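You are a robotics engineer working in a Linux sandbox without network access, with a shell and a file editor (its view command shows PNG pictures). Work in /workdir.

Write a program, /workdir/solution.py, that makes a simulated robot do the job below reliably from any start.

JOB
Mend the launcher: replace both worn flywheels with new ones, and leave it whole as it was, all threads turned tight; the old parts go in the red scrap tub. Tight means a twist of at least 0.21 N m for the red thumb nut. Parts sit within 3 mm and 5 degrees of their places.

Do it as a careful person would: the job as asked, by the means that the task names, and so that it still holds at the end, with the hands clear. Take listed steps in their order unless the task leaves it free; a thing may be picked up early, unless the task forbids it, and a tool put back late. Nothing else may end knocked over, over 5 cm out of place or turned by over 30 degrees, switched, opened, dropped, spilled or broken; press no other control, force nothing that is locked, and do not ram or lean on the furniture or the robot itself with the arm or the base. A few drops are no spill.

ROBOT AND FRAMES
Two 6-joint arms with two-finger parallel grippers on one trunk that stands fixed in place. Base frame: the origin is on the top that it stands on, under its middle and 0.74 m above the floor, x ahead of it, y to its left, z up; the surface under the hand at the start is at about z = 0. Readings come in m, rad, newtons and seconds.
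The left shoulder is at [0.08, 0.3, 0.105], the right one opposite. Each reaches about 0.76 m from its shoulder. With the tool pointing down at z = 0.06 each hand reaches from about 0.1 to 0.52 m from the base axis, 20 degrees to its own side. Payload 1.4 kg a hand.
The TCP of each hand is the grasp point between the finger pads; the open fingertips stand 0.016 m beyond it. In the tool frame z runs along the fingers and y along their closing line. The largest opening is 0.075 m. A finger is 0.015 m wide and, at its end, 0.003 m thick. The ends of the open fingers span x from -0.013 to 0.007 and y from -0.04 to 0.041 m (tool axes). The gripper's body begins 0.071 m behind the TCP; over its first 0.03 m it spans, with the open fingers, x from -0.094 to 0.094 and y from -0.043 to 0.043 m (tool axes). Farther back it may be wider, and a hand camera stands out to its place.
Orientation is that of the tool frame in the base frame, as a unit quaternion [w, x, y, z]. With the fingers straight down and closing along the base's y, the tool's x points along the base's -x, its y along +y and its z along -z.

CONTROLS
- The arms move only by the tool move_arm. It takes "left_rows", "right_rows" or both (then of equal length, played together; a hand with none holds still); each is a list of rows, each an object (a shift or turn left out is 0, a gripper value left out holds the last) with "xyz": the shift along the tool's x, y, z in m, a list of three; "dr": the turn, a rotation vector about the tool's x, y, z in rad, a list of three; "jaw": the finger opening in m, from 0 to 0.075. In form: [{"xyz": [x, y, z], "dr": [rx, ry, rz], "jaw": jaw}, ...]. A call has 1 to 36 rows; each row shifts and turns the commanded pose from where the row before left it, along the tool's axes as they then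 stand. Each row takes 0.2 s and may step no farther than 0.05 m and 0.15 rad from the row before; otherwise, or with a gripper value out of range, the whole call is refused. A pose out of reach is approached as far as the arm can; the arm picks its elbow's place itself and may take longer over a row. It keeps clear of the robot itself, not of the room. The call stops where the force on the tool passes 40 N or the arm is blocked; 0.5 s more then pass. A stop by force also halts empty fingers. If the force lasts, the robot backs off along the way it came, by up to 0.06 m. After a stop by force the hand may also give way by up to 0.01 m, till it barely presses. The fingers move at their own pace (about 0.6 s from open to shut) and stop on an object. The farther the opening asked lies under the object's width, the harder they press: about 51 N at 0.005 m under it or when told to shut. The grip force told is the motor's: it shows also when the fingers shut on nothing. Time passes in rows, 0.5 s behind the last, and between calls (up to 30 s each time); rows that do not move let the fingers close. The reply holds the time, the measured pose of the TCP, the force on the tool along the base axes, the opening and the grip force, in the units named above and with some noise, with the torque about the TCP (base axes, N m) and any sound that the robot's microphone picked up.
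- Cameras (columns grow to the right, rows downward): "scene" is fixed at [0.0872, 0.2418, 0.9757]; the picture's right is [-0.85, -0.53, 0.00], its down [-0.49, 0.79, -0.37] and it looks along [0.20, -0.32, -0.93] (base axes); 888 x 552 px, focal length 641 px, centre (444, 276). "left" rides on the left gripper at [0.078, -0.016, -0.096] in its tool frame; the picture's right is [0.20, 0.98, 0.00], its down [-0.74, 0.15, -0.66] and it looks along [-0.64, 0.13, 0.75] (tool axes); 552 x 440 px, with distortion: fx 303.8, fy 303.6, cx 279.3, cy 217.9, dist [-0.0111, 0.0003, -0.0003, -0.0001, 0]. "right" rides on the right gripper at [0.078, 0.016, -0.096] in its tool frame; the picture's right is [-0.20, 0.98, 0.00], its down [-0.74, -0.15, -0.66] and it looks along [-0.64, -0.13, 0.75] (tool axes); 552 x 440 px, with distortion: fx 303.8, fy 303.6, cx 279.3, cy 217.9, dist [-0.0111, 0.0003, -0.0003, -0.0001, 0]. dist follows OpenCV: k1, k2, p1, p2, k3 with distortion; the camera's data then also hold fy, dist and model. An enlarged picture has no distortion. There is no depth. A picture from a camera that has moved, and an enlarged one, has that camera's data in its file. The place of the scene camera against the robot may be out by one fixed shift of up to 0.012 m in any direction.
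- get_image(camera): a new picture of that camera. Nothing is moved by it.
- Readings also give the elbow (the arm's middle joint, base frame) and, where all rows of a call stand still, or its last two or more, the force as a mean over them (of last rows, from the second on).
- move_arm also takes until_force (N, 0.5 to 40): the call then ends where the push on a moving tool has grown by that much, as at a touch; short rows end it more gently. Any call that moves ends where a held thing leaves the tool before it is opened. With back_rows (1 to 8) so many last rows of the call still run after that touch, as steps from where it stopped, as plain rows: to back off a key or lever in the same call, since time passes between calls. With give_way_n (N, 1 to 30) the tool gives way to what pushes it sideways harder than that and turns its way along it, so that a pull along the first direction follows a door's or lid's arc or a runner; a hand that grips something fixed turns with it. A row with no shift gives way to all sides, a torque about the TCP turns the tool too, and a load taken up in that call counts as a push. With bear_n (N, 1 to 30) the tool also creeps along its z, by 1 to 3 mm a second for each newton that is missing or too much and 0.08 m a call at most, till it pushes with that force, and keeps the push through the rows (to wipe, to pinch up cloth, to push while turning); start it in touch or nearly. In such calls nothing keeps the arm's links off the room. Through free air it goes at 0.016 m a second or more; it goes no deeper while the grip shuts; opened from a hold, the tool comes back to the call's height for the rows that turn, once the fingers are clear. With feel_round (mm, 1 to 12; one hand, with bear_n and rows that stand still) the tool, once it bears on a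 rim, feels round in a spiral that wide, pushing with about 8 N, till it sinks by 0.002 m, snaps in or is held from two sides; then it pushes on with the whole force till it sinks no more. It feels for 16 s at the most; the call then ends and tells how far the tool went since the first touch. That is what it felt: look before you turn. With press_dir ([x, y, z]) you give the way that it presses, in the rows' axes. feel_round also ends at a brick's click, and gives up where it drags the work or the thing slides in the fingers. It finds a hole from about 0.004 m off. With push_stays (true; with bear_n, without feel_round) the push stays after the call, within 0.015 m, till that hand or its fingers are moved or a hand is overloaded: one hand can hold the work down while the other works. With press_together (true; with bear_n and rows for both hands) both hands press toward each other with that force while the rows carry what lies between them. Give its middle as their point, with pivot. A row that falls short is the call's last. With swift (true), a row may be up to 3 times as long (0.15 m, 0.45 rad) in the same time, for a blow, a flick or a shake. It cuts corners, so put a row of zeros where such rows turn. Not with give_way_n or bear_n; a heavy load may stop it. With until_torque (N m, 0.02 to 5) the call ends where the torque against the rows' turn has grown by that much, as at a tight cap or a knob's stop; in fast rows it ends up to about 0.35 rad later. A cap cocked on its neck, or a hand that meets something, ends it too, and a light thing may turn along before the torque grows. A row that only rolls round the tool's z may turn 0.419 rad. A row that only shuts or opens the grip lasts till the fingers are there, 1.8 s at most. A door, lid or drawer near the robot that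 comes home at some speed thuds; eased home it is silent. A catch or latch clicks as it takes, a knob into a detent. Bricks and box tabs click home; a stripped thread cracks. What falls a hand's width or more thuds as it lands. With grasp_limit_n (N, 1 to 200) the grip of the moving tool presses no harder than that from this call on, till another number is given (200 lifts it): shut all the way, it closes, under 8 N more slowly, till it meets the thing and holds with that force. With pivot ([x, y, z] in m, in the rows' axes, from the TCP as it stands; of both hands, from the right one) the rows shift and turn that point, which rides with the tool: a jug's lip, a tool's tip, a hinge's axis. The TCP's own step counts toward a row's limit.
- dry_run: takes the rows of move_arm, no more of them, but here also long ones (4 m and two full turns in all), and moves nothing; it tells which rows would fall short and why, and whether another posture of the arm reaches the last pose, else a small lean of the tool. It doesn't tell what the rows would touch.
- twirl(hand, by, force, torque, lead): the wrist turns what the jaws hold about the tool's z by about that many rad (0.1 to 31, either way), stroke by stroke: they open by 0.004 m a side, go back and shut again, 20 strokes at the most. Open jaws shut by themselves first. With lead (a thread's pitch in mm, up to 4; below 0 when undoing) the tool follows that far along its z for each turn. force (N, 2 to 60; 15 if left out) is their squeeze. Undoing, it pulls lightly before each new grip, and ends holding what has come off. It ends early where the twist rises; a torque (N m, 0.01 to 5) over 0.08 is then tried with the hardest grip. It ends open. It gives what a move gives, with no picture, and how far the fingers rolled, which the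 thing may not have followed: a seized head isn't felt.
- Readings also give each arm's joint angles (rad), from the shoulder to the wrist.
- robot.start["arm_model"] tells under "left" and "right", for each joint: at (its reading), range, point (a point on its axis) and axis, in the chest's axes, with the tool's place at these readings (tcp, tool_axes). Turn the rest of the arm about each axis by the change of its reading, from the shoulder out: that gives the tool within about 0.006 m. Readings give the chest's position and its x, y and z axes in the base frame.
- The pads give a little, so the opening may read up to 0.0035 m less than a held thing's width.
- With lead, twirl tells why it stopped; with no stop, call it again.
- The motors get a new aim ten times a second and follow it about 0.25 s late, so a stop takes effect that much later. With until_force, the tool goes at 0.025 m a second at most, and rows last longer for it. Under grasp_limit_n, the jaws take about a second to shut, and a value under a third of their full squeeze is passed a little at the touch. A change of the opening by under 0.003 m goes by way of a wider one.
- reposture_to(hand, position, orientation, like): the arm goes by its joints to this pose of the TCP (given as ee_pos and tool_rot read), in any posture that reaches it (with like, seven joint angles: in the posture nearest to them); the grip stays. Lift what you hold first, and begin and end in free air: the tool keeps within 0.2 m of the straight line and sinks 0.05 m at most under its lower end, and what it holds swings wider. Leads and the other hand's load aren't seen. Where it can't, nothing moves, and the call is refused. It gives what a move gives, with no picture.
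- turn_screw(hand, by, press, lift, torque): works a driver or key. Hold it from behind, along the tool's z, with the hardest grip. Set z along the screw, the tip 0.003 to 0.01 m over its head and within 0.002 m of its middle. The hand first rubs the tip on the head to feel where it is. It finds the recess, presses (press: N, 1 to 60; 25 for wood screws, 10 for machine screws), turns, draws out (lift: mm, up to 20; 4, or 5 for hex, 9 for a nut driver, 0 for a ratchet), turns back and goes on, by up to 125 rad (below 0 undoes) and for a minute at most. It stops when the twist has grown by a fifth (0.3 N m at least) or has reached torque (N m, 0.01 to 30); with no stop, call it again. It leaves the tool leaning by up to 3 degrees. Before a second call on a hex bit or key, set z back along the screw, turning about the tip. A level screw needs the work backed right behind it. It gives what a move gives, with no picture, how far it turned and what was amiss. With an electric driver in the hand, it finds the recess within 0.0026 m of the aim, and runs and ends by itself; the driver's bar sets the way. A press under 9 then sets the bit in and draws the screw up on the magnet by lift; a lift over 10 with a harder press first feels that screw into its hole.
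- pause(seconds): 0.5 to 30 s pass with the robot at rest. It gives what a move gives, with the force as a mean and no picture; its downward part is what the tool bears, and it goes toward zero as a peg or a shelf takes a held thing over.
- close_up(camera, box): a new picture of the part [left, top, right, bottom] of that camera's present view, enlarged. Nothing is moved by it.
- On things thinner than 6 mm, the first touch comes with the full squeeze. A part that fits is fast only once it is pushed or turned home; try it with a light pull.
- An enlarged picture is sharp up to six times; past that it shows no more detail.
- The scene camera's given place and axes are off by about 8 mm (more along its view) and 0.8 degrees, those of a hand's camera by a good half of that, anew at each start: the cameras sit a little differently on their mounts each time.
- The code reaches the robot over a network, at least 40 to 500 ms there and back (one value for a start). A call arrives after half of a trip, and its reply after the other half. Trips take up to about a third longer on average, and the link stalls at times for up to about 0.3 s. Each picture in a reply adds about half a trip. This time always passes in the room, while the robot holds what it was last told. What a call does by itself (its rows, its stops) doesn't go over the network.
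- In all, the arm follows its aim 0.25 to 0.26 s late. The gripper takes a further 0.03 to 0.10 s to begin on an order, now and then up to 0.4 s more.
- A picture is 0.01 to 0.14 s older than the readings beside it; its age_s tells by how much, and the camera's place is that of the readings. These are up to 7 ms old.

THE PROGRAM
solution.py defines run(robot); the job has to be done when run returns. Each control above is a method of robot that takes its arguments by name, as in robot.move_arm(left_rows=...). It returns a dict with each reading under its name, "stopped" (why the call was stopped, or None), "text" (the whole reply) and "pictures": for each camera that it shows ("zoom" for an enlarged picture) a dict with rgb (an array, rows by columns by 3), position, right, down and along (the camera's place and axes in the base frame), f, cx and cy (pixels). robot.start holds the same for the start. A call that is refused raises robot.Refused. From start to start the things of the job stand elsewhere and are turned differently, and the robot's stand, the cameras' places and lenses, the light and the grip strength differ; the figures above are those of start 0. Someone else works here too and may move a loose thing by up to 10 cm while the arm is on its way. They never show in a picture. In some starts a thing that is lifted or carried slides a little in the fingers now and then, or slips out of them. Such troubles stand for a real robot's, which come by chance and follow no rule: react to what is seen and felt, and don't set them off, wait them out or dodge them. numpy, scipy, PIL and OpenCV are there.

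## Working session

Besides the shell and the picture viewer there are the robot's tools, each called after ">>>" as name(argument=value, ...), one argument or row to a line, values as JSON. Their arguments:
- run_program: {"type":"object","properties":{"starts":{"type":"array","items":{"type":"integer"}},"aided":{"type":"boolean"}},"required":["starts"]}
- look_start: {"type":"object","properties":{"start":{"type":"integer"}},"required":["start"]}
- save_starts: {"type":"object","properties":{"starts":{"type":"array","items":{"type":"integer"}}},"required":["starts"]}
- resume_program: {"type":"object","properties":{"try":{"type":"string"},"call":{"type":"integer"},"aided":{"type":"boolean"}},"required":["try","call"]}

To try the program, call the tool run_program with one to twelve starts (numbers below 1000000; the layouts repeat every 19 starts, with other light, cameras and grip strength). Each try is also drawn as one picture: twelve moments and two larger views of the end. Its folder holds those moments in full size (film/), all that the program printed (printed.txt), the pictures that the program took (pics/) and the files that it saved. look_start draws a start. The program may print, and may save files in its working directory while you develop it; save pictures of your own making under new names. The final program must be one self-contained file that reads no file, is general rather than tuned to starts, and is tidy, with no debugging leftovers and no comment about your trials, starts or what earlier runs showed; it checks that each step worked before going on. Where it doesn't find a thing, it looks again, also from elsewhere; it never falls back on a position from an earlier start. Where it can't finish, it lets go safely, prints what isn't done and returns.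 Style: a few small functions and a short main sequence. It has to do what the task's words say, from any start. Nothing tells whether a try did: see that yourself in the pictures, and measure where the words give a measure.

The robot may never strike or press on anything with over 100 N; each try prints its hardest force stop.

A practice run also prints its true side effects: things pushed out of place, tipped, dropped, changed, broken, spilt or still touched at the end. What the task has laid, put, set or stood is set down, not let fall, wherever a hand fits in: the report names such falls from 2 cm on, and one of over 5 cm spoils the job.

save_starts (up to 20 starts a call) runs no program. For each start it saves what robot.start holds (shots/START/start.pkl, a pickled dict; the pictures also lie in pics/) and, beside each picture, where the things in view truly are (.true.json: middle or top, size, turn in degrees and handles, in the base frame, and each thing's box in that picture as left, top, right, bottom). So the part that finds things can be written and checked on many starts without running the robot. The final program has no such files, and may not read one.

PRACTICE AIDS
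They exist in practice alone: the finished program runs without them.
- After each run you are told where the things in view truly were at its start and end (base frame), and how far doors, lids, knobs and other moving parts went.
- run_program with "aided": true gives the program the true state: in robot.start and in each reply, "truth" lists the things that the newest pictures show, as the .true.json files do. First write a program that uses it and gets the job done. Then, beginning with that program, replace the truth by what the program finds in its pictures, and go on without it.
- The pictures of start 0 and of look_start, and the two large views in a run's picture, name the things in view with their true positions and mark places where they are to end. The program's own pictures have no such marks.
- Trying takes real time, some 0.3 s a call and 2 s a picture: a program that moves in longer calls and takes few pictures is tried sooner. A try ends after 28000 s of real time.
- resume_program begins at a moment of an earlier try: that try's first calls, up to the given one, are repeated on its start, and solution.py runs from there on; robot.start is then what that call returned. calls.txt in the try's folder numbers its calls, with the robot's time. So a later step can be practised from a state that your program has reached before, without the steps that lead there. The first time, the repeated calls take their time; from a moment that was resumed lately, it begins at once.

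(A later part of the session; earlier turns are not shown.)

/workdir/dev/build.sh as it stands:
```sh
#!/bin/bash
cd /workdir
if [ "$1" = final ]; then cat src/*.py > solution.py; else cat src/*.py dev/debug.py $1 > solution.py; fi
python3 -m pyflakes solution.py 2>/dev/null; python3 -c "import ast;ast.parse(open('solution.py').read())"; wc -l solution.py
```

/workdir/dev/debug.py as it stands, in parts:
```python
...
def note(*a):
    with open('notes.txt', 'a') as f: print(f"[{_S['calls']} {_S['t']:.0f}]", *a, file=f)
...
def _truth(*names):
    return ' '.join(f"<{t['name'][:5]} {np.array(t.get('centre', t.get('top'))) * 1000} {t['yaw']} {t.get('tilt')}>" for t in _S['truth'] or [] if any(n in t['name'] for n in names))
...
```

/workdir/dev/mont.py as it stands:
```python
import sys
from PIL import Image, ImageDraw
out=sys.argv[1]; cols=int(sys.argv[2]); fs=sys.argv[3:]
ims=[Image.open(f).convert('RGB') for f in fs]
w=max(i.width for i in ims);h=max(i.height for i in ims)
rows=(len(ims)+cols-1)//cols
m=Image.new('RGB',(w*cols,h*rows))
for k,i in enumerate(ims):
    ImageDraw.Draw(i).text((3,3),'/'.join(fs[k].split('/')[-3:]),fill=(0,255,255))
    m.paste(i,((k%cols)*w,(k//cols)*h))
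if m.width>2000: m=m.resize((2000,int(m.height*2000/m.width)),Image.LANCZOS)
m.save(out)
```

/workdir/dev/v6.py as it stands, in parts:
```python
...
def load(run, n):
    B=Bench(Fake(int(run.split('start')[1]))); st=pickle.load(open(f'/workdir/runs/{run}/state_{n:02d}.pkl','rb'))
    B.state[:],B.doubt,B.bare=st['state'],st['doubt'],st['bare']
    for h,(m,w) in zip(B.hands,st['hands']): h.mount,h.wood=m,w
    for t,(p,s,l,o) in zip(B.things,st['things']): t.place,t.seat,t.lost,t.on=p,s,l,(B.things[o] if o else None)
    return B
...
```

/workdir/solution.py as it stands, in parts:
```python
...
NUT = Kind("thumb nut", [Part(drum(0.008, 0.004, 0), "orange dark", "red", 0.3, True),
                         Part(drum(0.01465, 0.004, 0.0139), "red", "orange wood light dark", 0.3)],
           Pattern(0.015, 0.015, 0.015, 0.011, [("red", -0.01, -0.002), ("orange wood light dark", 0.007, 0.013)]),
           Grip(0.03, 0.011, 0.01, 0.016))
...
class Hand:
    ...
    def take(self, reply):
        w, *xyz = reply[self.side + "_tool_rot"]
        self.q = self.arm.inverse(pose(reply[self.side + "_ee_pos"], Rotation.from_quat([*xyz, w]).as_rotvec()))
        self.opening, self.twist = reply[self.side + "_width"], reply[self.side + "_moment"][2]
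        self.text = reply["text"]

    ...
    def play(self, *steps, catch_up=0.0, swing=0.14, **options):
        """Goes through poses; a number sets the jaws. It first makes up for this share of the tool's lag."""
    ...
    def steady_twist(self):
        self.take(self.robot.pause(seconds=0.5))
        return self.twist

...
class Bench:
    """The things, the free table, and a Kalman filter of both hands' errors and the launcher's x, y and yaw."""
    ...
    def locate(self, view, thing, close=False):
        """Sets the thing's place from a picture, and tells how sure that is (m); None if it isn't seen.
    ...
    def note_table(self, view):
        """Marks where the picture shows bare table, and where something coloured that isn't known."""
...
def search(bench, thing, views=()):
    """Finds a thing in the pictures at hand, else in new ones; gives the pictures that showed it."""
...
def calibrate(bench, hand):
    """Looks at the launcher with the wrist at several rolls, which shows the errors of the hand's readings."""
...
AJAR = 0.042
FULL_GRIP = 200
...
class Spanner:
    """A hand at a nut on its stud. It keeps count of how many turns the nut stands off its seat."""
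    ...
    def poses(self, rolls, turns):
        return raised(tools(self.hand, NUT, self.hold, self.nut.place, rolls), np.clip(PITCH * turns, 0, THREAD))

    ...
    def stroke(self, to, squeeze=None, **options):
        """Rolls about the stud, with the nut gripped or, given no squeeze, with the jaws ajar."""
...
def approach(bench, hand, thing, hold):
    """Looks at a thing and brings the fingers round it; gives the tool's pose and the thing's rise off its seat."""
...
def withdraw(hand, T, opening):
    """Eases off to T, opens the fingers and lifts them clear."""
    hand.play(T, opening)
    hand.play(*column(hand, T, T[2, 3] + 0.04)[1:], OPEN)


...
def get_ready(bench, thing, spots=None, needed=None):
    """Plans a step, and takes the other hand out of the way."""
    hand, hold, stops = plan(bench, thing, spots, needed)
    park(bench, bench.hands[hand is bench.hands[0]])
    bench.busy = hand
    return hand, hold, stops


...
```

View /tmp/a.png

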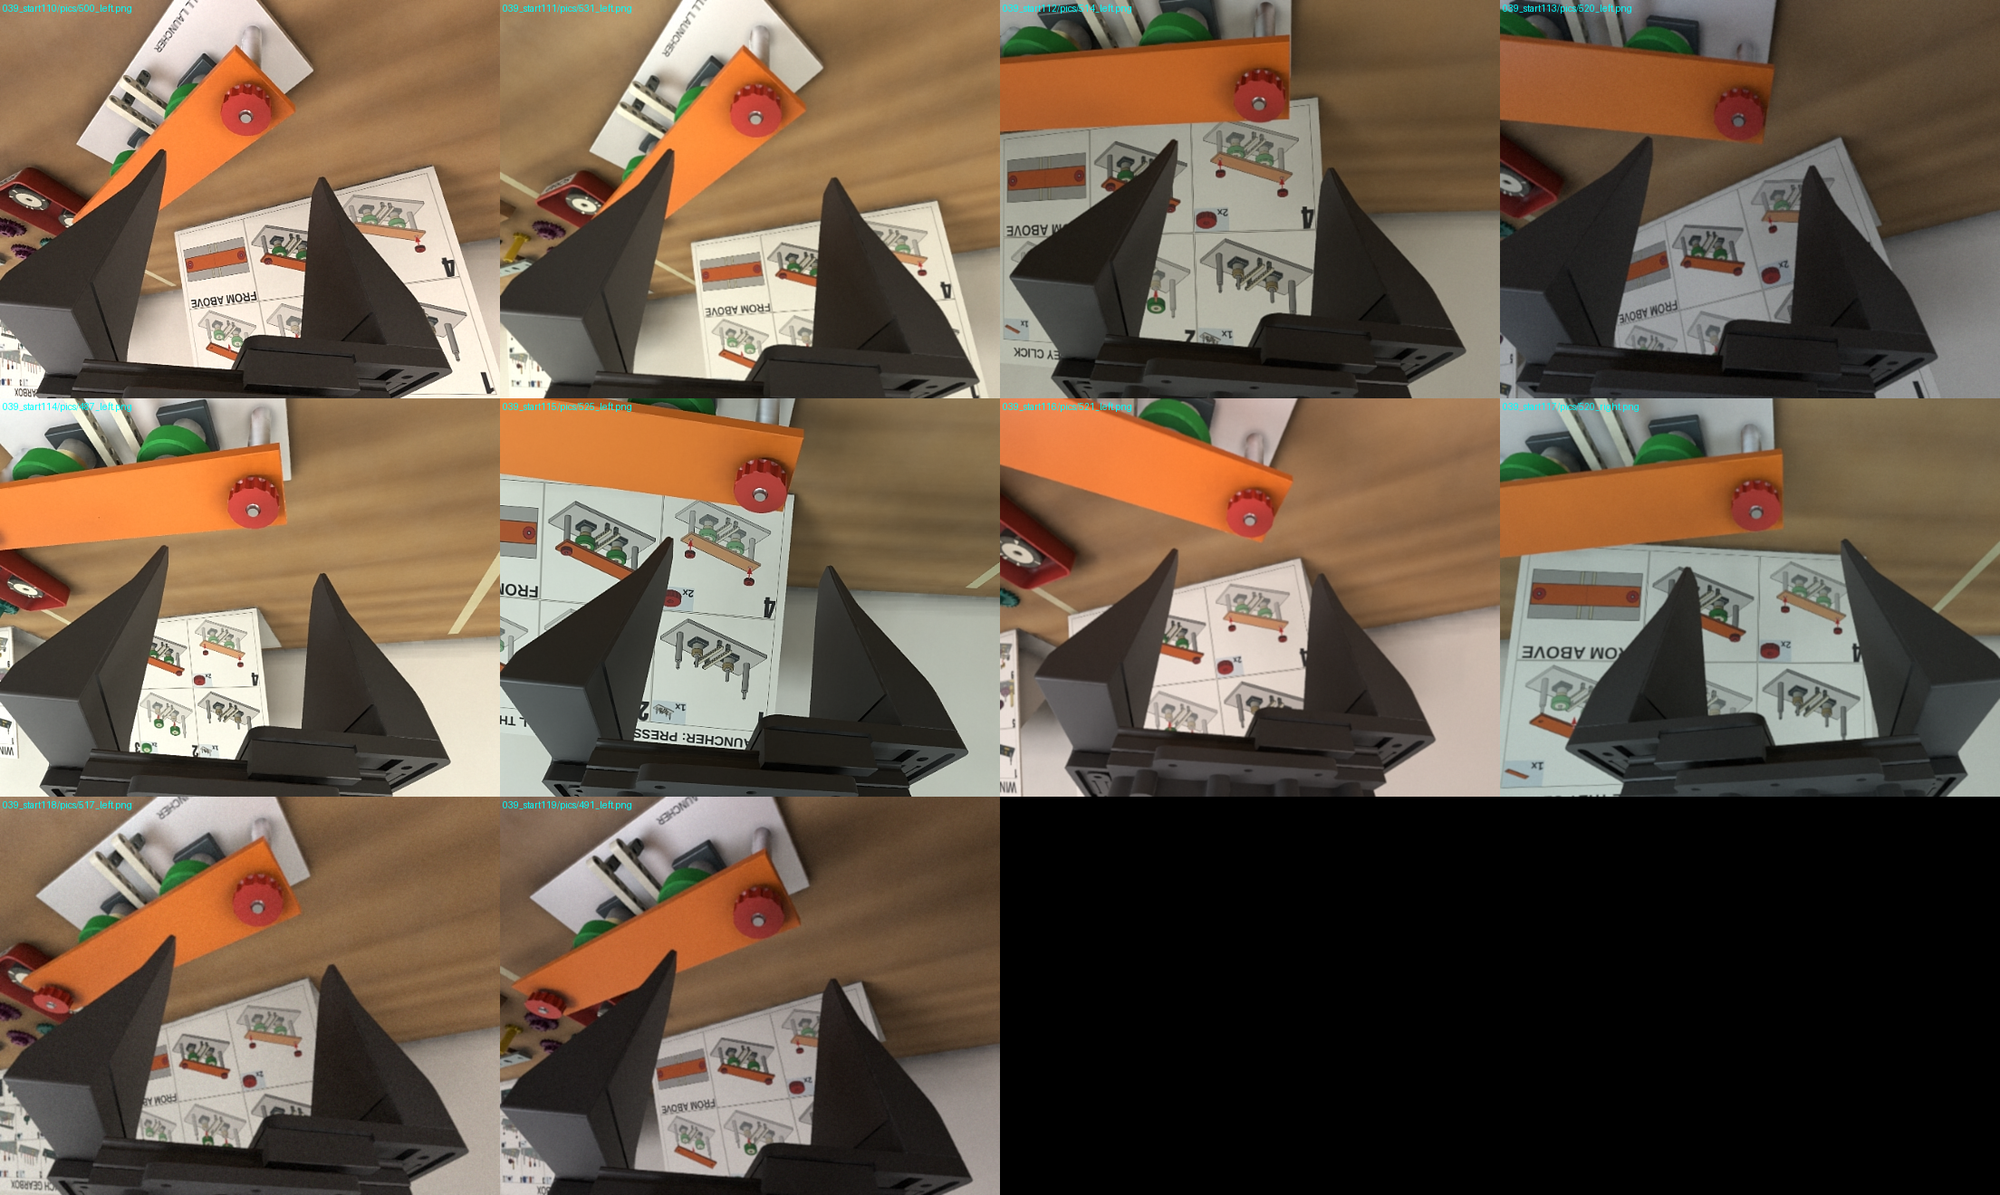

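```bash
cd /workdir; cp solution.py /tmp/final_039.py; python3 dev/mont.py /tmp/a.png 2 $(ls runs/039_start110/pics/*right.png | sort -V | tail -2) $(ls runs/039_start119/pics/*right.png | sort -V | tail -2)
cat > exp/tight.py <<'EOF'
def _run(robot):
    """Practice only: at the end of a job, finds the twist at which each nut starts to turn again."""
    robot.start = _pk.load(open('/workdir/shots/5/start.pkl', 'rb'))
    bench = Bench(robot); r = robot.pause(seconds=0.5)
    for h in bench.hands: h.take(r)
    for w in bench.worn: w.on = None
    for w in bench.new: w.on = bench.launcher
    views = search(bench, bench.launcher)
    for view in views: bench.locate(view, bench.launcher); bench.note_table(view)
    for hand in bench.hands: calibrate(bench, hand)
    search(bench, bench.tub, views)
    for nut in bench.nuts:
        hand, hold, _ = get_ready(bench, nut)
        grip, rise = approach(bench, hand, nut, hold)
        s = Spanner(bench, hand, nut, hold, rise)
        rolls = np.arange(min(s.high, (s.low + s.high) / 2 + 0.45), s.low, -0.03)[:28]
        s.stroke(rolls[0]); hand.play(*s.poses(rolls[1:6], 0))
        friction = hand.steady_twist(); robot.get_image(camera=hand.side)
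        note('!! NUT', hand.side, 'rise', rise, 'friction', friction, _truth('nut', 'base'))
        for T in s.poses(rolls[6:], 0):
            hand.play(0, T, grasp_limit_n=FULL_GRIP)
            m = hand.steady_twist() - friction; robot.get_image(camera=hand.side)
            note('!! twist', round(m, 3), 'roll', round(np.degrees(s.roll), 1), _truth('nut', 'base'))
            if m > 0.55: break
        withdraw(hand, hand.tool, AJAR)
EOF
dev/build.sh exp/tight.py
```

```text
1640 solution.py
```

View /tmp/a.png

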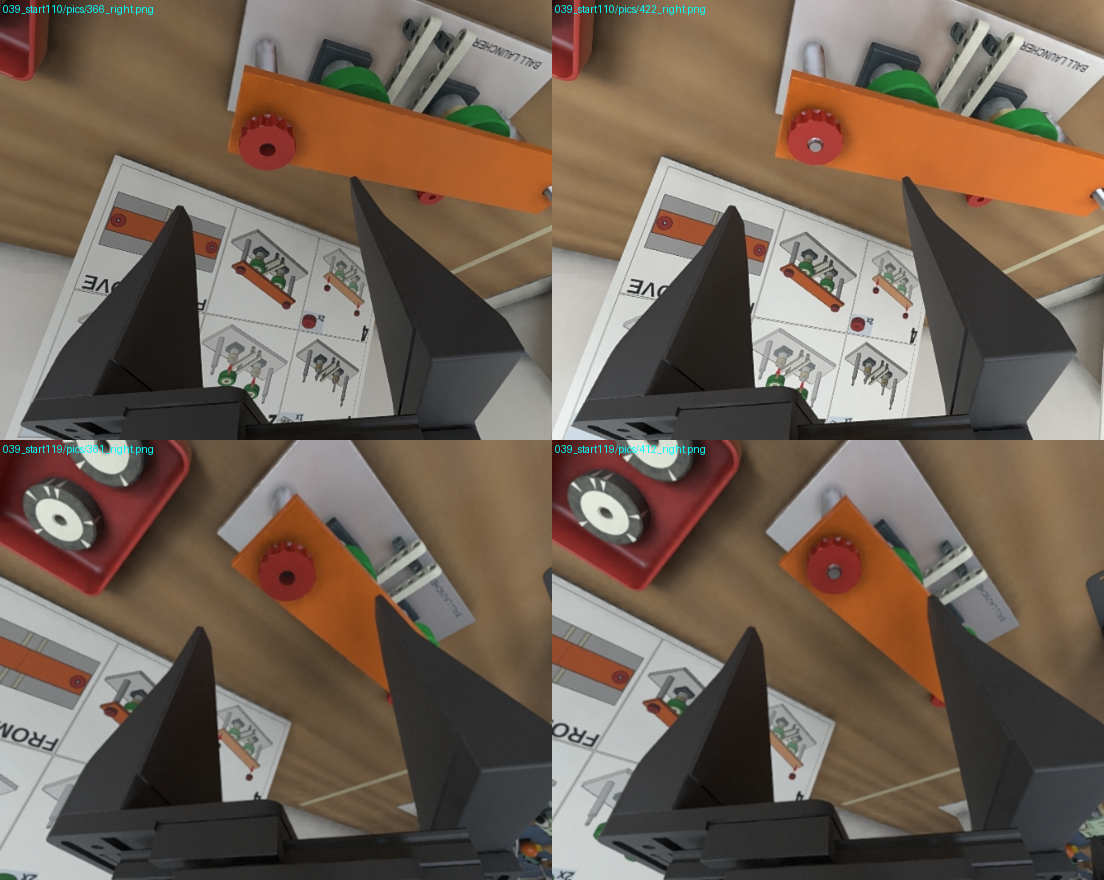

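>>> resume_program(
  try="039_start119",
  call=443,
  aided=true,
)

```text
start 119: the program ran to its end; ended at 1136 s after 171 calls; force stops 0; side effects: none; picture: runs/040_start119/film.png
truly, at the start (base frame, m): launcher base middle [0.227, 0.077, 0.062], turned -89.0 degrees; wheel guard middle [0.227, 0.077, 0.104], turned -89.0 degrees; new flywheel middle [0.395, -0.013, 0.01], turned -178.0 degrees; new flywheel middle [0.368, 0.216, 0.01], turned -145.0 degrees; red thumb nut middle [0.224, 0.187, 0.115], turned -89.0 degrees; red thumb nut middle [0.229, -0.033, 0.115], turned -89.0 degrees; worn flywheel middle [0.225, 0.128, 0.069], turned -89.0 degrees; worn flywheel middle [0.228, 0.026, 0.069], turned -89.0 degrees; red scrap tub top [0.332, -0.145, 0.004], turned -90.0 degrees; drum gear middle [0.422, -0.305, 0.018], turned -79.0 degrees; double gear middle [0.337, -0.315, 0.01], turned -73.0 degrees; double gear middle [0.412, -0.395, 0.01], turned -56.0 degrees; crank pinion middle [0.332, -0.4, 0.028], turned -90.0 degrees; steel axle middle [0.252, -0.32, 0.035], turned -90.0 degrees; steel axle middle [0.252, -0.35, 0.035], turned -90.0 degrees; steel axle middle [0.252, -0.38, 0.035], turned -90.0 degrees
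truly, at the end (base frame, m): launcher base middle [0.228, 0.076, 0.062], turned -89.0 degrees; wheel guard middle [0.228, 0.076, 0.104], turned -89.0 degrees; new flywheel middle [0.229, 0.025, 0.069], turned -150.0 degrees; new flywheel middle [0.227, 0.127, 0.069], turned -119.0 degrees; red thumb nut middle [0.225, 0.186, 0.115], turned -28.0 degrees; red thumb nut middle [0.23, -0.034, 0.115], turned 105.0 degrees; worn flywheel middle [0.366, -0.146, 0.014], turned 47.0 degrees; worn flywheel middle [0.293, -0.144, 0.014], turned 134.0 degrees; red scrap tub top [0.332, -0.145, 0.004], turned -90.0 degrees; steel axle middle [0.252, -0.41, 0.035], turned -90.0 degrees; steel axle middle [0.252, -0.38, 0.035], turned -90.0 degrees; steel axle middle [0.252, -0.35, 0.035], turned -90.0 degrees; axle block middle [0.252, -0.365, 0.011], turned -90.0 degrees; steel axle middle [0.252, -0.32, 0.035], turned -90.0 degrees; crank pinion middle [0.332, -0.4, 0.028], turned -90.0 degrees; double gear middle [0.337, -0.315, 0.01], turned -73.0 degrees
```

```bash
cd /workdir; dev/build.sh final; cmp solution.py /tmp/final_039.py && echo same; grep '!!' runs/040_start119/notes.txt | cut -c1-220
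```

```text
1496 solution.py
same
[66 1050] !! NUT right rise 0.0 friction 0.02 <launc [228.  76.  62.] -88.0 0> <red t [225. 186. 115.] -17.0 0> <red t [231. -34. 115.] 114.0 0>
[69 1052] !! twist 0.23 roll 20.2 <launc [228.  76.  62.] -89.0 0> <red t [225. 186. 115.] -17.0 0> <red t [230. -34. 115.] 114.0 0>
[72 1054] !! twist 0.34 roll 19.5 <launc [228.  76.  62.] -89.0 0> <red t [225. 186. 115.] -17.0 0> <red t [230. -34. 115.] 114.0 0>
[75 1056] !! twist 0.4 roll 18.4 <launc [228.  76.  62.] -89.0 0> <red t [225. 186. 115.] -17.0 0> <red t [230. -34. 115.] 113.0 0>
[78 1059] !! twist 0.43 roll 16.9 <launc [228.  76.  62.] -89.0 0> <red t [225. 186. 115.] -17.0 0> <red t [230. -34. 115.] 112.0 0>
[81 1061] !! twist 0.46 roll 15.3 <launc [228.  76.  62.] -89.0 0> <red t [225. 186. 115.] -17.0 0> <red t [230. -34. 115.] 110.0 0>
[84 1063] !! twist 0.45 roll 13.7 <launc [228.  76.  62.] -89.0 0> <red t [225. 186. 115.] -17.0 0> <red t [230. -34. 115.] 109.0 0>
[87 1065] !! twist 0.45 roll 11.8 <launc [228.  76.  62.] -89.0 0> <red t [225. 186. 115.] -17.0 0> <red t [230. -34. 115.] 109.0 0>
[90 1067] !! twist 0.35 roll 9.5 <launc [228.  76.  62.] -89.0 0> <red t [225. 186. 115.] -17.0 0> <red t [230. -34. 115.] 109.0 0>
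[93 1069] !! twist 0.37 roll 7.9 <launc [228.  76.  62.] -89.0 0> <red t [225. 186. 115.] -17.0 0> <red t [230. -34. 115.] 108.0 0>
[96 1071] !! twist 0.42 roll 6.4 <launc [228.  76.  62.] -89.0 0> <red t [225. 186. 115.] -17.0 0> <red t [230. -34. 115.] 108.0 0>
[99 1073] !! twist 0.41 roll 4.6 <launc [228.  76.  62.] -89.0 0> <red t [225. 186. 115.] -17.0 0> <red t [230. -34. 115.] 108.0 0>
[102 1075] !! twist 0.5 roll 3.3 <launc [228.  76.  62.] -89.0 0> <red t [225. 186. 115.] -17.0 0> <red t [230. -34. 115.] 107.0 0>
[105 1078] !! twist 0.55 roll 2.1 <launc [228.  76.  62.] -89.0 0> <red t [225. 186. 115.] -17.0 0> <red t [230. -34. 115.] 106.0 0>
[108 1080] !! twist 0.57 roll 0.6 <launc [228.  76.  62.] -89.0 0> <red t [225. 186. 115.] -17.0 0> <red t [230. -34. 115.] 105.0 0>
[121 1100] !! NUT left rise -0.0 friction 0.03 <launc [228.  76.  62.] -89.0 0> <red t [225. 186. 115.] -17.0 0> <red t [230. -34. 115.] 105.0 0>
[124 1102] !! twist 0.22 roll 14.2 <launc [228.  76.  62.] -89.0 0> <red t [225. 186. 115.] -18.0 0> <red t [230. -34. 115.] 105.0 0>
[127 1104] !! twist 0.37 roll 13.6 <launc [228.  76.  62.] -89.0 0> <red t [225. 186. 115.] -18.0 0> <red t [230. -34. 115.] 105.0 0>
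[130 1106] !! twist 0.43 roll 12.3 <launc [228.  76.  62.] -89.0 0> <red t [225. 186. 115.] -19.0 0> <red t [230. -34. 115.] 105.0 0>
[133 1108] !! twist 0.41 roll 10.5 <launc [228.  76.  62.] -89.0 0> <red t [225. 186. 115.] -20.0 0> <red t [230. -34. 115.] 105.0 0>
[136 1110] !! twist 0.46 roll 9.3 <launc [228.  76.  62.] -89.0 0> <red t [225. 186. 115.] -21.0 0> <red t [230. -34. 115.] 105.0 0>
[139 1112] !! twist 0.49 roll 7.5 <launc [228.  76.  62.] -89.0 0> <red t [225. 186. 115.] -22.0 0> <red t [230. -34. 115.] 105.0 0>
[142 1114] !! twist 0.49 roll 6.2 <launc [228.  76.  62.] -89.0 0> <red t [225. 186. 115.] -23.0 0> <red t [230. -34. 115.] 105.0 0>
[145 1117] !! twist 0.48 roll 4.3 <launc [228.  76.  62.] -89.0 0> <red t [225. 186. 115.] -24.0 0> <red t [230. -34. 115.] 105.0 0>
[148 1119] !! twist 0.45 roll 2.5 <launc [228.  76.  62.] -89.0 0> <red t [225. 186. 115.] -24.0 0> <red t [230. -34. 115.] 105.0 0>
[151 1121] !! twist 0.39 roll 0.5 <launc [228.  76.  62.] -89.0 0> <red t [225. 186. 115.] -25.0 0> <red t [230. -34. 115.] 105.0 0>
[154 1123] !! twist 0.36 roll -1.5 <launc [228.  76.  62.] -89.0 0> <red t [225. 186. 115.] -25.0 0> <red t [230. -34. 115.] 105.0 0>
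[157 1125] !! twist 0.41 roll -3.2 <launc [228.  76.  62.] -89.0 0> <red t [225. 186. 115.] -25.0 0> <red t [230. -34. 115.] 105.0 0>
[160 1127] !! twist 0.37 roll -4.7 <launc [228.  76.  62.] -89.0 0> <red t [225. 186. 115.] -25.0 0> <red t [230. -34. 115.] 105.0 0>
[163 1129] !! twist 0.43 roll -6.3 <launc [228.  76.  62.] -89.0 0> <red t [225. 186. 115.] -26.0 0> <red t [230. -34. 115.] 105.0 0>
[166 1131] !! twist 0.54 roll -7.5 <launc [228.  76.  62.] -89.0 0> <red t [225. 186. 115.] -26.0 0> <red t [230. -34. 115.] 105.0 0>
[169 1133] !! twist 0.6 roll -8.9 <launc [228.  76.  62.] -89.0 0> <red t [225. 186. 115.] -27.0 0> <red t [230. -34. 115.] 105.0 0>
```

>>> run_program(
  starts=[120,121,122,123,124,125,126,127,128,129],
  aided=false,
)

```text
start 120: the program ran to its end; ended at 1010 s after 481 calls; force stops 0; side effects: none; picture: runs/041_start120/film.png
truly, at the start (base frame, m): launcher base middle [0.291, 0.057, 0.062], turned -99.0 degrees; wheel guard middle [0.291, 0.057, 0.104], turned -99.0 degrees; new flywheel middle [0.382, 0.289, 0.01], turned -155.0 degrees; new flywheel middle [0.427, 0.113, 0.01], turned -167.0 degrees; red thumb nut middle [0.308, 0.165, 0.115], turned -99.0 degrees; red thumb nut middle [0.275, -0.052, 0.115], turned -99.0 degrees; worn flywheel middle [0.299, 0.107, 0.069], turned -99.0 degrees; worn flywheel middle [0.284, 0.006, 0.069], turned -99.0 degrees; red scrap tub top [0.332, -0.145, 0.004], turned -90.0 degrees; drum gear middle [0.422, -0.305, 0.018], turned -79.0 degrees; double gear middle [0.337, -0.315, 0.01], turned -73.0 degrees; double gear middle [0.412, -0.395, 0.01], turned -56.0 degrees; crank pinion middle [0.332, -0.4, 0.028], turned -90.0 degrees; steel axle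 middle [0.252, -0.32, 0.035], turned -90.0 degrees; steel axle middle [0.252, -0.35, 0.035], turned -90.0 degrees; steel axle middle [0.252, -0.38, 0.035], turned -90.0 degrees
truly, at the end (base frame, m): launcher base middle [0.293, 0.057, 0.062], turned -99.0 degrees; wheel guard middle [0.293, 0.057, 0.104], turned -99.0 degrees; new flywheel middle [0.301, 0.107, 0.069], turned 175.0 degrees; new flywheel middle [0.285, 0.006, 0.069], turned -3.0 degrees; red thumb nut middle [0.31, 0.165, 0.115], turned -46.0 degrees; red thumb nut middle [0.276, -0.052, 0.115], turned -36.0 degrees; worn flywheel middle [0.369, -0.142, 0.014], turned 149.0 degrees; worn flywheel middle [0.297, -0.147, 0.014], turned -102.0 degrees; red scrap tub top [0.332, -0.145, 0.004], turned -90.0 degrees; steel axle middle [0.252, -0.41, 0.035], turned -90.0 degrees; steel axle middle [0.252, -0.38, 0.035], turned -90.0 degrees; steel axle middle [0.252, -0.35, 0.035], turned -90.0 degrees; axle block middle [0.252, -0.365, 0.011], turned -90.0 degrees; steel axle middle [0.252, -0.32, 0.035], turned -90.0 degrees; crank pinion middle [0.332, -0.4, 0.028], turned -90.0 degrees; double gear middle [0.337, -0.315, 0.01], turned -73.0 degrees
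The launcher is mended.

start 121: the program ran to its end; ended at 995 s after 433 calls; force stops 0; side effects: none; picture: runs/041_start121/film.png
truly, at the start (base frame, m): launcher base middle [0.235, -0.004, 0.062], turned -104.0 degrees; wheel guard middle [0.235, -0.004, 0.104], turned -104.0 degrees; new flywheel middle [0.386, -0.027, 0.01], turned 179.0 degrees; new flywheel middle [0.31, 0.218, 0.01], turned -174.0 degrees; red thumb nut middle [0.262, 0.102, 0.115], turned -104.0 degrees; red thumb nut middle [0.207, -0.111, 0.115], turned -104.0 degrees; worn flywheel middle [0.247, 0.045, 0.069], turned -104.0 degrees; worn flywheel middle [0.222, -0.054, 0.069], turned -104.0 degrees; red scrap tub top [0.332, -0.245, 0.004], turned -90.0 degrees; scrap tub middle [0.332, -0.245, 0.018], turned -90.0 degrees; drum gear middle [0.422, -0.405, 0.018], turned -79.0 degrees; double gear middle [0.337, -0.415, 0.01], turned -73.0 degrees; double gear middle [0.412, -0.495, 0.01], turned -56.0 degrees; axle block middle [0.252, -0.465, 0.011], turned -90.0 degrees; launcher leaflet middle [0.579, 0.025, 0.133], turned -82.0 degrees; bearing bridge middle [0.402, -0.7, 0.016], turned -90.0 degrees
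truly, at the end (base frame, m): launcher base middle [0.235, -0.004, 0.062], turned -105.0 degrees; wheel guard middle [0.235, -0.005, 0.104], turned -105.0 degrees; new flywheel middle [0.223, -0.054, 0.069], turned 1.0 degrees; new flywheel middle [0.248, 0.045, 0.069], turned 99.0 degrees; red thumb nut middle [0.263, 0.102, 0.115], turned -93.0 degrees; red thumb nut middle [0.208, -0.111, 0.115], turned -84.0 degrees; worn flywheel middle [0.367, -0.244, 0.014], turned -151.0 degrees; worn flywheel middle [0.298, -0.247, 0.014], turned 148.0 degrees; red scrap tub top [0.332, -0.245, 0.004], turned -90.0 degrees; steel axle middle [0.252, -0.45, 0.035], turned -90.0 degrees; steel axle middle [0.252, -0.48, 0.035], turned -90.0 degrees; steel axle middle [0.252, -0.42, 0.035], turned -90.0 degrees; steel axle middle [0.252, -0.51, 0.035], turned -90.0 degrees; axle block middle [0.252, -0.465, 0.011], turned -90.0 degrees; crank pinion middle [0.332, -0.5, 0.028], turned -90.0 degrees; double gear middle [0.337, -0.415, 0.01], turned -73.0 degrees
The launcher is mended.

start 122: the program ran to its end; ended at 1024 s after 490 calls; force stops 0; side effects: none; picture: runs/041_start122/film.png
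truly, at the start (base frame, m): launcher base middle [0.226, 0.064, 0.062], turned -80.0 degrees; wheel guard middle [0.226, 0.064, 0.104], turned -80.0 degrees; new flywheel middle [0.396, 0.155, 0.01], turned -17.0 degrees; new flywheel middle [0.259, 0.369, 0.01], turned -79.0 degrees; red thumb nut middle [0.206, 0.172, 0.115], turned -80.0 degrees; red thumb nut middle [0.246, -0.044, 0.115], turned -80.0 degrees; worn flywheel middle [0.217, 0.114, 0.069], turned -80.0 degrees; worn flywheel middle [0.235, 0.014, 0.069], turned -80.0 degrees; drum gear middle [0.422, -0.305, 0.018], turned -79.0 degrees; double gear middle [0.337, -0.315, 0.01], turned -73.0 degrees; double gear middle [0.412, -0.395, 0.01], turned -56.0 degrees; crank pinion middle [0.332, -0.4, 0.028], turned -90.0 degrees; steel axle middle [0.252, -0.32, 0.035], turned -90.0 degrees; steel axle middle [0.252, -0.35, 0.035], turned -90.0 degrees; steel axle middle [0.252, -0.38, 0.035], turned -90.0 degrees; axle block middle [0.252, -0.365, 0.011], turned -90.0 degrees
truly, at the end (base frame, m): launcher base middle [0.227, 0.065, 0.062], turned -79.0 degrees; wheel guard middle [0.227, 0.064, 0.104], turned -79.0 degrees; new flywheel middle [0.237, 0.014, 0.069], turned 166.0 degrees; new flywheel middle [0.217, 0.115, 0.069], turned -106.0 degrees; red thumb nut middle [0.205, 0.172, 0.115], turned 0.0 degrees; red thumb nut middle [0.248, -0.043, 0.115], turned -74.0 degrees; worn flywheel middle [0.364, -0.143, 0.014], turned 144.0 degrees; worn flywheel middle [0.298, -0.146, 0.014], turned -89.0 degrees; red scrap tub top [0.332, -0.145, 0.004], turned -90.0 degrees; steel axle middle [0.252, -0.41, 0.035], turned -90.0 degrees; steel axle middle [0.252, -0.38, 0.035], turned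 -90.0 degrees; steel axle middle [0.252, -0.35, 0.035], turned -90.0 degrees; axle block middle [0.252, -0.365, 0.011], turned -90.0 degrees; steel axle middle [0.252, -0.32, 0.035], turned -90.0 degrees; crank pinion middle [0.332, -0.4, 0.028], turned -90.0 degrees; double gear middle [0.337, -0.315, 0.01], turned -73.0 degrees
Trying again: the left hand was stopped (stopped in row 2 (left hand): the held thing left the tool; the commanded pose is now the measured one).
The launcher is mended.

start 123: the program ran to its end; ended at 1051 s after 487 calls; force stops 0; side effects: none; picture: runs/041_start123/film.png
truly, at the start (base frame, m): launcher base middle [0.262, 0.085, 0.062], turned -58.0 degrees; wheel guard middle [0.262, 0.085, 0.104], turned -58.0 degrees; new flywheel middle [0.425, 0.238, 0.01], turned -1.0 degrees; new flywheel middle [0.437, 0.358, 0.01], turned -97.0 degrees; red thumb nut middle [0.204, 0.178, 0.115], turned -58.0 degrees; red thumb nut middle [0.32, -0.008, 0.115], turned -58.0 degrees; worn flywheel middle [0.235, 0.128, 0.069], turned -58.0 degrees; worn flywheel middle [0.289, 0.042, 0.069], turned -58.0 degrees; red scrap tub top [0.332, -0.145, 0.004], turned -90.0 degrees; drum gear middle [0.422, -0.305, 0.018], turned -79.0 degrees; double gear middle [0.337, -0.315, 0.01], turned -73.0 degrees; double gear middle [0.412, -0.395, 0.01], turned -56.0 degrees; crank pinion middle [0.332, -0.4, 0.028], turned -90.0 degrees; steel axle middle [0.252, -0.32, 0.035], turned -90.0 degrees; steel axle middle [0.252, -0.35, 0.035], turned -90.0 degrees; axle block middle [0.252, -0.365, 0.011], turned -90.0 degrees
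truly, at the end (base frame, m): launcher base middle [0.26, 0.084, 0.062], turned -58.0 degrees; wheel guard middle [0.261, 0.084, 0.104], turned -58.0 degrees; new flywheel middle [0.287, 0.04, 0.069], turned -6.0 degrees; new flywheel middle [0.234, 0.127, 0.069], turned -104.0 degrees; red thumb nut middle [0.203, 0.177, 0.115], turned 6.0 degrees; red thumb nut middle [0.318, -0.01, 0.115], turned 26.0 degrees; worn flywheel middle [0.365, -0.145, 0.014], turned 169.0 degrees; worn flywheel middle [0.291, -0.146, 0.014], turned -1.0 degrees; red scrap tub top [0.332, -0.145, 0.004], turned -90.0 degrees; steel axle middle [0.252, -0.41, 0.035], turned -90.0 degrees; steel axle middle [0.252, -0.38, 0.035], turned -90.0 degrees; steel axle middle [0.252, -0.35, 0.035], turned -90.0 degrees; axle block middle [0.252, -0.365, 0.011], turned -90.0 degrees; steel axle middle [0.252, -0.32, 0.035], turned -90.0 degrees; crank pinion middle [0.332, -0.4, 0.028], turned -90.0 degrees; double gear middle [0.337, -0.315, 0.01], turned -73.0 degrees
Trying again: the guard is still moving.
The launcher is mended.

start 124: the program ran to its end; ended at 1225 s after 524 calls; force stops 0; side effects: none; picture: runs/041_start124/film.png
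truly, at the start (base frame, m): launcher base middle [0.227, -0.011, 0.062], turned -108.0 degrees; wheel guard middle [0.227, -0.011, 0.104], turned -108.0 degrees; new flywheel middle [0.414, -0.063, 0.01], turned -63.0 degrees; new flywheel middle [0.203, 0.217, 0.01], turned 124.0 degrees; red thumb nut middle [0.26, 0.093, 0.115], turned -108.0 degrees; red thumb nut middle [0.193, -0.116, 0.115], turned -108.0 degrees; worn flywheel middle [0.242, 0.037, 0.069], turned -108.0 degrees; worn flywheel middle [0.211, -0.06, 0.069], turned -108.0 degrees; red scrap tub top [0.332, -0.245, 0.004], turned -90.0 degrees; scrap tub middle [0.332, -0.245, 0.018], turned -90.0 degrees; drum gear middle [0.422, -0.405, 0.018], turned -79.0 degrees; double gear middle [0.337, -0.415, 0.01], turned -73.0 degrees; double gear middle [0.412, -0.495, 0.01], turned -56.0 degrees; axle block middle [0.252, -0.465, 0.011], turned -90.0 degrees; launcher leaflet middle [0.599, -0.12, 0.133], turned -97.0 degrees; steel axle middle [0.252, -0.51, 0.035], turned -90.0 degrees
truly, at the end (base frame, m): launcher base middle [0.226, -0.011, 0.062], turned -108.0 degrees; wheel guard middle [0.226, -0.012, 0.104], turned -108.0 degrees; new flywheel middle [0.21, -0.06, 0.069], turned 126.0 degrees; new flywheel middle [0.242, 0.037, 0.069], turned 116.0 degrees; red thumb nut middle [0.261, 0.093, 0.115], turned -38.0 degrees; red thumb nut middle [0.192, -0.116, 0.115], turned -33.0 degrees; worn flywheel middle [0.365, -0.244, 0.014], turned 92.0 degrees; worn flywheel middle [0.294, -0.244, 0.014], turned 134.0 degrees; red scrap tub top [0.332, -0.245, 0.004], turned -90.0 degrees; steel axle middle [0.252, -0.45, 0.035], turned -90.0 degrees; steel axle middle [0.252, -0.48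, 0.035], turned -90.0 degrees; steel axle middle [0.252, -0.42, 0.035], turned -90.0 degrees; steel axle middle [0.252, -0.51, 0.035], turned -90.0 degrees; axle block middle [0.252, -0.465, 0.011], turned -90.0 degrees; crank pinion middle [0.332, -0.5, 0.028], turned -90.0 degrees; double gear middle [0.337, -0.415, 0.01], turned -73.0 degrees
Trying again: the left hand was stopped (stopped in row 10 (left hand): the held thing left the tool; the commanded pose is now the measured one).
The launcher is mended.

start 125: the program ran to its end; ended at 1175 s after 472 calls; force stops 0; side effects: none; picture: runs/041_start125/film.png
truly, at the start (base frame, m): launcher base middle [0.373, 0.072, 0.062], turned -73.0 degrees; wheel guard middle [0.373, 0.072, 0.104], turned -73.0 degrees; new flywheel middle [0.283, 0.308, 0.01], turned 115.0 degrees; new flywheel middle [0.449, 0.279, 0.01], turned 156.0 degrees; red thumb nut middle [0.341, 0.178, 0.115], turned -73.0 degrees; red thumb nut middle [0.405, -0.033, 0.115], turned -73.0 degrees; worn flywheel middle [0.359, 0.121, 0.069], turned -73.0 degrees; worn flywheel middle [0.388, 0.024, 0.069], turned -73.0 degrees; red scrap tub top [0.332, -0.145, 0.004], turned -90.0 degrees; drum gear middle [0.422, -0.305, 0.018], turned -79.0 degrees; double gear middle [0.337, -0.315, 0.01], turned -73.0 degrees; double gear middle [0.412, -0.395, 0.01], turned -56.0 degrees; crank pinion middle [0.332, -0.4, 0.028], turned -90.0 degrees; scrap tub middle [0.332, -0.145, 0.018], turned -90.0 degrees; bearing bridge middle [0.402, -0.6, 0.016], turned -90.0 degrees; bridge rest middle [0.402, -0.6, 0.006], turned -90.0 degrees
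truly, at the end (base frame, m): launcher base middle [0.374, 0.072, 0.062], turned -74.0 degrees; wheel guard middle [0.374, 0.072, 0.104], turned -74.0 degrees; new flywheel middle [0.359, 0.121, 0.069], turned 107.0 degrees; new flywheel middle [0.388, 0.023, 0.069], turned -18.0 degrees; red thumb nut middle [0.342, 0.178, 0.115], turned -55.0 degrees; red thumb nut middle [0.405, -0.033, 0.115], turned -26.0 degrees; worn flywheel middle [0.364, -0.145, 0.014], turned -178.0 degrees; worn flywheel middle [0.301, -0.142, 0.014], turned -32.0 degrees; red scrap tub top [0.332, -0.145, 0.004], turned -90.0 degrees; steel axle middle [0.252, -0.41, 0.035], turned -90.0 degrees; steel axle middle [0.252, -0.38, 0.035], turned -90.0 degrees; axle block middle [0.252, -0.365, 0.011], turned -90.0 degrees; crank pinion middle [0.332, -0.4, 0.028], turned -90.0 degrees; double gear middle [0.337, -0.315, 0.01], turned -73.0 degrees; double gear middle [0.412, -0.395, 0.01], turned -56.0 degrees; bearing bridge middle [0.402, -0.6, 0.016], turned -90.0 degrees
The launcher is mended.

start 126: the program ran to its end; ended at 1006 s after 448 calls; force stops 0; side effects: none; picture: runs/041_start126/film.png
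truly, at the start (base frame, m): launcher base middle [0.3, -0.076, 0.062], turned -31.0 degrees; wheel guard middle [0.3, -0.076, 0.104], turned -31.0 degrees; new flywheel middle [0.158, 0.156, 0.01], turned -126.0 degrees; new flywheel middle [0.401, 0.118, 0.01], turned 122.0 degrees; red thumb nut middle [0.205, -0.019, 0.115], turned -31.0 degrees; red thumb nut middle [0.394, -0.132, 0.115], turned -31.0 degrees; worn flywheel middle [0.256, -0.05, 0.069], turned -31.0 degrees; worn flywheel middle [0.344, -0.102, 0.069], turned -31.0 degrees; red scrap tub top [0.332, -0.345, 0.004], turned -90.0 degrees; scrap tub middle [0.332, -0.345, 0.018], turned -90.0 degrees; launcher leaflet middle [0.574, -0.221, 0.133], turned -88.0 degrees; drum gear middle [0.422, -0.505, 0.018], turned -79.0 degrees; double gear middle [0.337, -0.515, 0.01], turned -73.0 degrees; steel axle middle [0.252, -0.52, 0.035], turned -90.0 degrees; steel axle middle [0.252, -0.55, 0.035], turned -90.0 degrees; double gear middle [0.412, -0.595, 0.01], turned -56.0 degrees
truly, at the end (base frame, m): launcher base middle [0.299, -0.076, 0.062], turned -32.0 degrees; wheel guard middle [0.299, -0.076, 0.104], turned -32.0 degrees; new flywheel middle [0.256, -0.049, 0.069], turned 47.0 degrees; new flywheel middle [0.343, -0.103, 0.069], turned 94.0 degrees; red thumb nut middle [0.206, -0.018, 0.115], turned 26.0 degrees; red thumb nut middle [0.393, -0.134, 0.115], turned 35.0 degrees; worn flywheel middle [0.291, -0.346, 0.014], turned 20.0 degrees; worn flywheel middle [0.364, -0.344, 0.014], turned 67.0 degrees; red scrap tub top [0.332, -0.345, 0.004], turned -90.0 degrees; steel axle middle [0.252, -0.52, 0.035], turned -90.0 degrees; steel axle middle [0.252, -0.55, 0.035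], turned -90.0 degrees; steel axle middle [0.252, -0.58, 0.035], turned -90.0 degrees; axle block middle [0.252, -0.565, 0.011], turned -90.0 degrees; steel axle middle [0.252, -0.61, 0.035], turned -90.0 degrees; double gear middle [0.337, -0.515, 0.01], turned -73.0 degrees; scrap tub middle [0.332, -0.345, 0.018], turned -90.0 degrees
The launcher is mended.

start 127: the program ran to its end; ended at 885 s after 417 calls; force stops 0; side effects: none; picture: runs/041_start127/film.png
truly, at the start (base frame, m): launcher base middle [0.337, 0.088, 0.062], turned -65.0 degrees; wheel guard middle [0.337, 0.088, 0.104], turned -65.0 degrees; new flywheel middle [0.262, 0.382, 0.01], turned -124.0 degrees; new flywheel middle [0.319, 0.297, 0.01], turned 101.0 degrees; red thumb nut middle [0.289, 0.188, 0.115], turned -65.0 degrees; red thumb nut middle [0.384, -0.011, 0.115], turned -65.0 degrees; worn flywheel middle [0.315, 0.134, 0.069], turned -65.0 degrees; worn flywheel middle [0.359, 0.042, 0.069], turned -65.0 degrees; red scrap tub top [0.332, -0.145, 0.004], turned -90.0 degrees; drum gear middle [0.422, -0.305, 0.018], turned -79.0 degrees; double gear middle [0.337, -0.315, 0.01], turned -73.0 degrees; double gear middle [0.412, -0.395, 0.01], turned -56.0 degrees; crank pinion middle [0.332, -0.4, 0.028], turned -90.0 degrees; scrap tub middle [0.332, -0.145, 0.018], turned -90.0 degrees; launcher leaflet middle [0.568, 0.154, 0.133], turned -89.0 degrees; bearing bridge middle [0.402, -0.6, 0.016], turned -90.0 degrees
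truly, at the end (base frame, m): launcher base middle [0.337, 0.088, 0.062], turned -65.0 degrees; wheel guard middle [0.427, 0.066, 0.014], turned -77.0 degrees; new flywheel middle [0.315, 0.134, 0.069], turned -152.0 degrees; new flywheel middle [0.358, 0.042, 0.069], turned -145.0 degrees; red thumb nut middle [0.251, 0.298, 0.007], turned 89.0 degrees; red thumb nut middle [0.275, -0.027, 0.007], turned 110.0 degrees; worn flywheel middle [0.363, -0.144, 0.014], turned 170.0 degrees; worn flywheel middle [0.289, -0.139, 0.014], turned 48.0 degrees; red scrap tub top [0.332, -0.145, 0.004], turned -90.0 degrees; steel axle middle [0.252, -0.41, 0.035], turned -90.0 degrees; steel axle middle [0.252, -0.38, 0.035], turned -90.0 degrees; steel axle middle [0.252, -0.35, 0.035], turned -90.0 degrees; axle block middle [0.252, -0.365, 0.011], turned -90.0 degrees; steel axle middle [0.252, -0.32, 0.035], turned -90.0 degrees; crank pinion middle [0.332, -0.4, 0.028], turned -90.0 degrees; double gear middle [0.337, -0.315, 0.01], turned -73.0 degrees
Trying again: the fingers missed the guard.
Trying again: the guard slipped out of the fingers.
Trying again: the guard is still moving.
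Trying again: the guard is still moving.
Trying again: the guard is still moving.
Trying again: the guard is still moving.
Trying again: the fingers missed the guard.
Trying again: the guard is still moving.
Trying again: the guard is still moving.
Trying again: the guard has moved.
Trying again: the guard is still moving.
Stopping: every attempt with the guard failed. Not done: fit on (guard), tighten (thumb nut), tighten (thumb nut)

start 128: the program ran to its end; ended at 908 s after 425 calls; force stops 0; side effects: none; picture: runs/041_start128/film.png
truly, at the start (base frame, m): launcher base middle [0.276, 0.068, 0.062], turned -68.0 degrees; wheel guard middle [0.276, 0.068, 0.104], turned -68.0 degrees; new flywheel middle [0.44, 0.016, 0.01], turned 0.0 degrees; new flywheel middle [0.3, 0.3, 0.01], turned -56.0 degrees; red thumb nut middle [0.235, 0.17, 0.115], turned -68.0 degrees; red thumb nut middle [0.317, -0.034, 0.115], turned -68.0 degrees; worn flywheel middle [0.257, 0.115, 0.069], turned -68.0 degrees; worn flywheel middle [0.295, 0.021, 0.069], turned -68.0 degrees; red scrap tub top [0.332, -0.245, 0.004], turned -90.0 degrees; scrap tub middle [0.332, -0.245, 0.018], turned -90.0 degrees; drum gear middle [0.422, -0.405, 0.018], turned -79.0 degrees; double gear middle [0.337, -0.415, 0.01], turned -73.0 degrees; steel axle middle [0.252, -0.42, 0.035], turned -90.0 degrees; steel axle middle [0.252, -0.45, 0.035], turned -90.0 degrees; double gear middle [0.412, -0.495, 0.01], turned -56.0 degrees; crank pinion middle [0.332, -0.5, 0.028], turned -90.0 degrees
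truly, at the end (base frame, m): launcher base middle [0.277, 0.068, 0.062], turned -68.0 degrees; wheel guard middle [0.276, 0.068, 0.104], turned -68.0 degrees; new flywheel middle [0.296, 0.021, 0.069], turned 38.0 degrees; new flywheel middle [0.258, 0.116, 0.069], turned -60.0 degrees; red thumb nut middle [0.236, 0.171, 0.115], turned -48.0 degrees; worn flywheel middle [0.365, -0.245, 0.014], turned 145.0 degrees; worn flywheel middle [0.298, -0.245, 0.014], turned -87.0 degrees; red scrap tub top [0.332, -0.245, 0.004], turned -90.0 degrees; steel axle middle [0.252, -0.45, 0.035], turned -90.0 degrees; steel axle middle [0.252, -0.48, 0.035], turned -90.0 degrees; steel axle middle [0.252, -0.42, 0.035], turned -90.0 degrees; steel axle middle [0.252, -0.51, 0.035], turned -90.0 degrees; axle block middle [0.252, -0.465, 0.011], turned -90.0 degrees; crank pinion middle [0.332, -0.5, 0.028], turned -90.0 degrees; double gear middle [0.337, -0.415, 0.01], turned -73.0 degrees; double gear middle [0.412, -0.495, 0.01], turned -56.0 degrees
The launcher is mended.

start 129: the program ran to its end; ended at 995 s after 460 calls; force stops 0; side effects: none; picture: runs/041_start129/film.png
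truly, at the start (base frame, m): launcher base middle [0.268, 0.047, 0.062], turned -75.0 degrees; wheel guard middle [0.268, 0.047, 0.104], turned -75.0 degrees; new flywheel middle [0.276, 0.253, 0.01], turned 128.0 degrees; new flywheel middle [0.431, 0.193, 0.01], turned 95.0 degrees; red thumb nut middle [0.24, 0.153, 0.115], turned -75.0 degrees; red thumb nut middle [0.296, -0.06, 0.115], turned -75.0 degrees; worn flywheel middle [0.255, 0.096, 0.069], turned -75.0 degrees; worn flywheel middle [0.281, -0.003, 0.069], turned -75.0 degrees; red scrap tub top [0.332, -0.245, 0.004], turned -90.0 degrees; scrap tub middle [0.332, -0.245, 0.018], turned -90.0 degrees; drum gear middle [0.422, -0.405, 0.018], turned -79.0 degrees; double gear middle [0.337, -0.415, 0.01], turned -73.0 degrees; steel axle middle [0.252, -0.45, 0.035], turned -90.0 degrees; double gear middle [0.412, -0.495, 0.01], turned -56.0 degrees; crank pinion middle [0.332, -0.5, 0.028], turned -90.0 degrees; axle block middle [0.252, -0.465, 0.011], turned -90.0 degrees
truly, at the end (base frame, m): launcher base middle [0.272, 0.048, 0.062], turned -73.0 degrees; wheel guard middle [0.272, 0.048, 0.104], turned -74.0 degrees; new flywheel middle [0.258, 0.096, 0.069], turned 61.0 degrees; new flywheel middle [0.287, -0.001, 0.069], turned -106.0 degrees; red thumb nut middle [0.241, 0.153, 0.115], turned 11.0 degrees; red thumb nut middle [0.304, -0.058, 0.115], turned 103.0 degrees; worn flywheel middle [0.366, -0.244, 0.014], turned 68.0 degrees; worn flywheel middle [0.294, -0.241, 0.014], turned 131.0 degrees; red scrap tub top [0.332, -0.243, 0.004], turned -91.0 degrees; steel axle middle [0.252, -0.45, 0.035], turned -90.0 degrees; steel axle middle [0.252, -0.48, 0.035], turned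 -90.0 degrees; steel axle middle [0.252, -0.42, 0.035], turned -90.0 degrees; steel axle middle [0.252, -0.51, 0.035], turned -90.0 degrees; axle block middle [0.252, -0.465, 0.011], turned -90.0 degrees; crank pinion middle [0.332, -0.5, 0.028], turned -90.0 degrees; double gear middle [0.337, -0.415, 0.01], turned -73.0 degrees
Trying again: the right hand was stopped (stopped in row 9 (right hand): the held thing left the tool; the commanded pose is now the measured one).
The launcher is mended.
```

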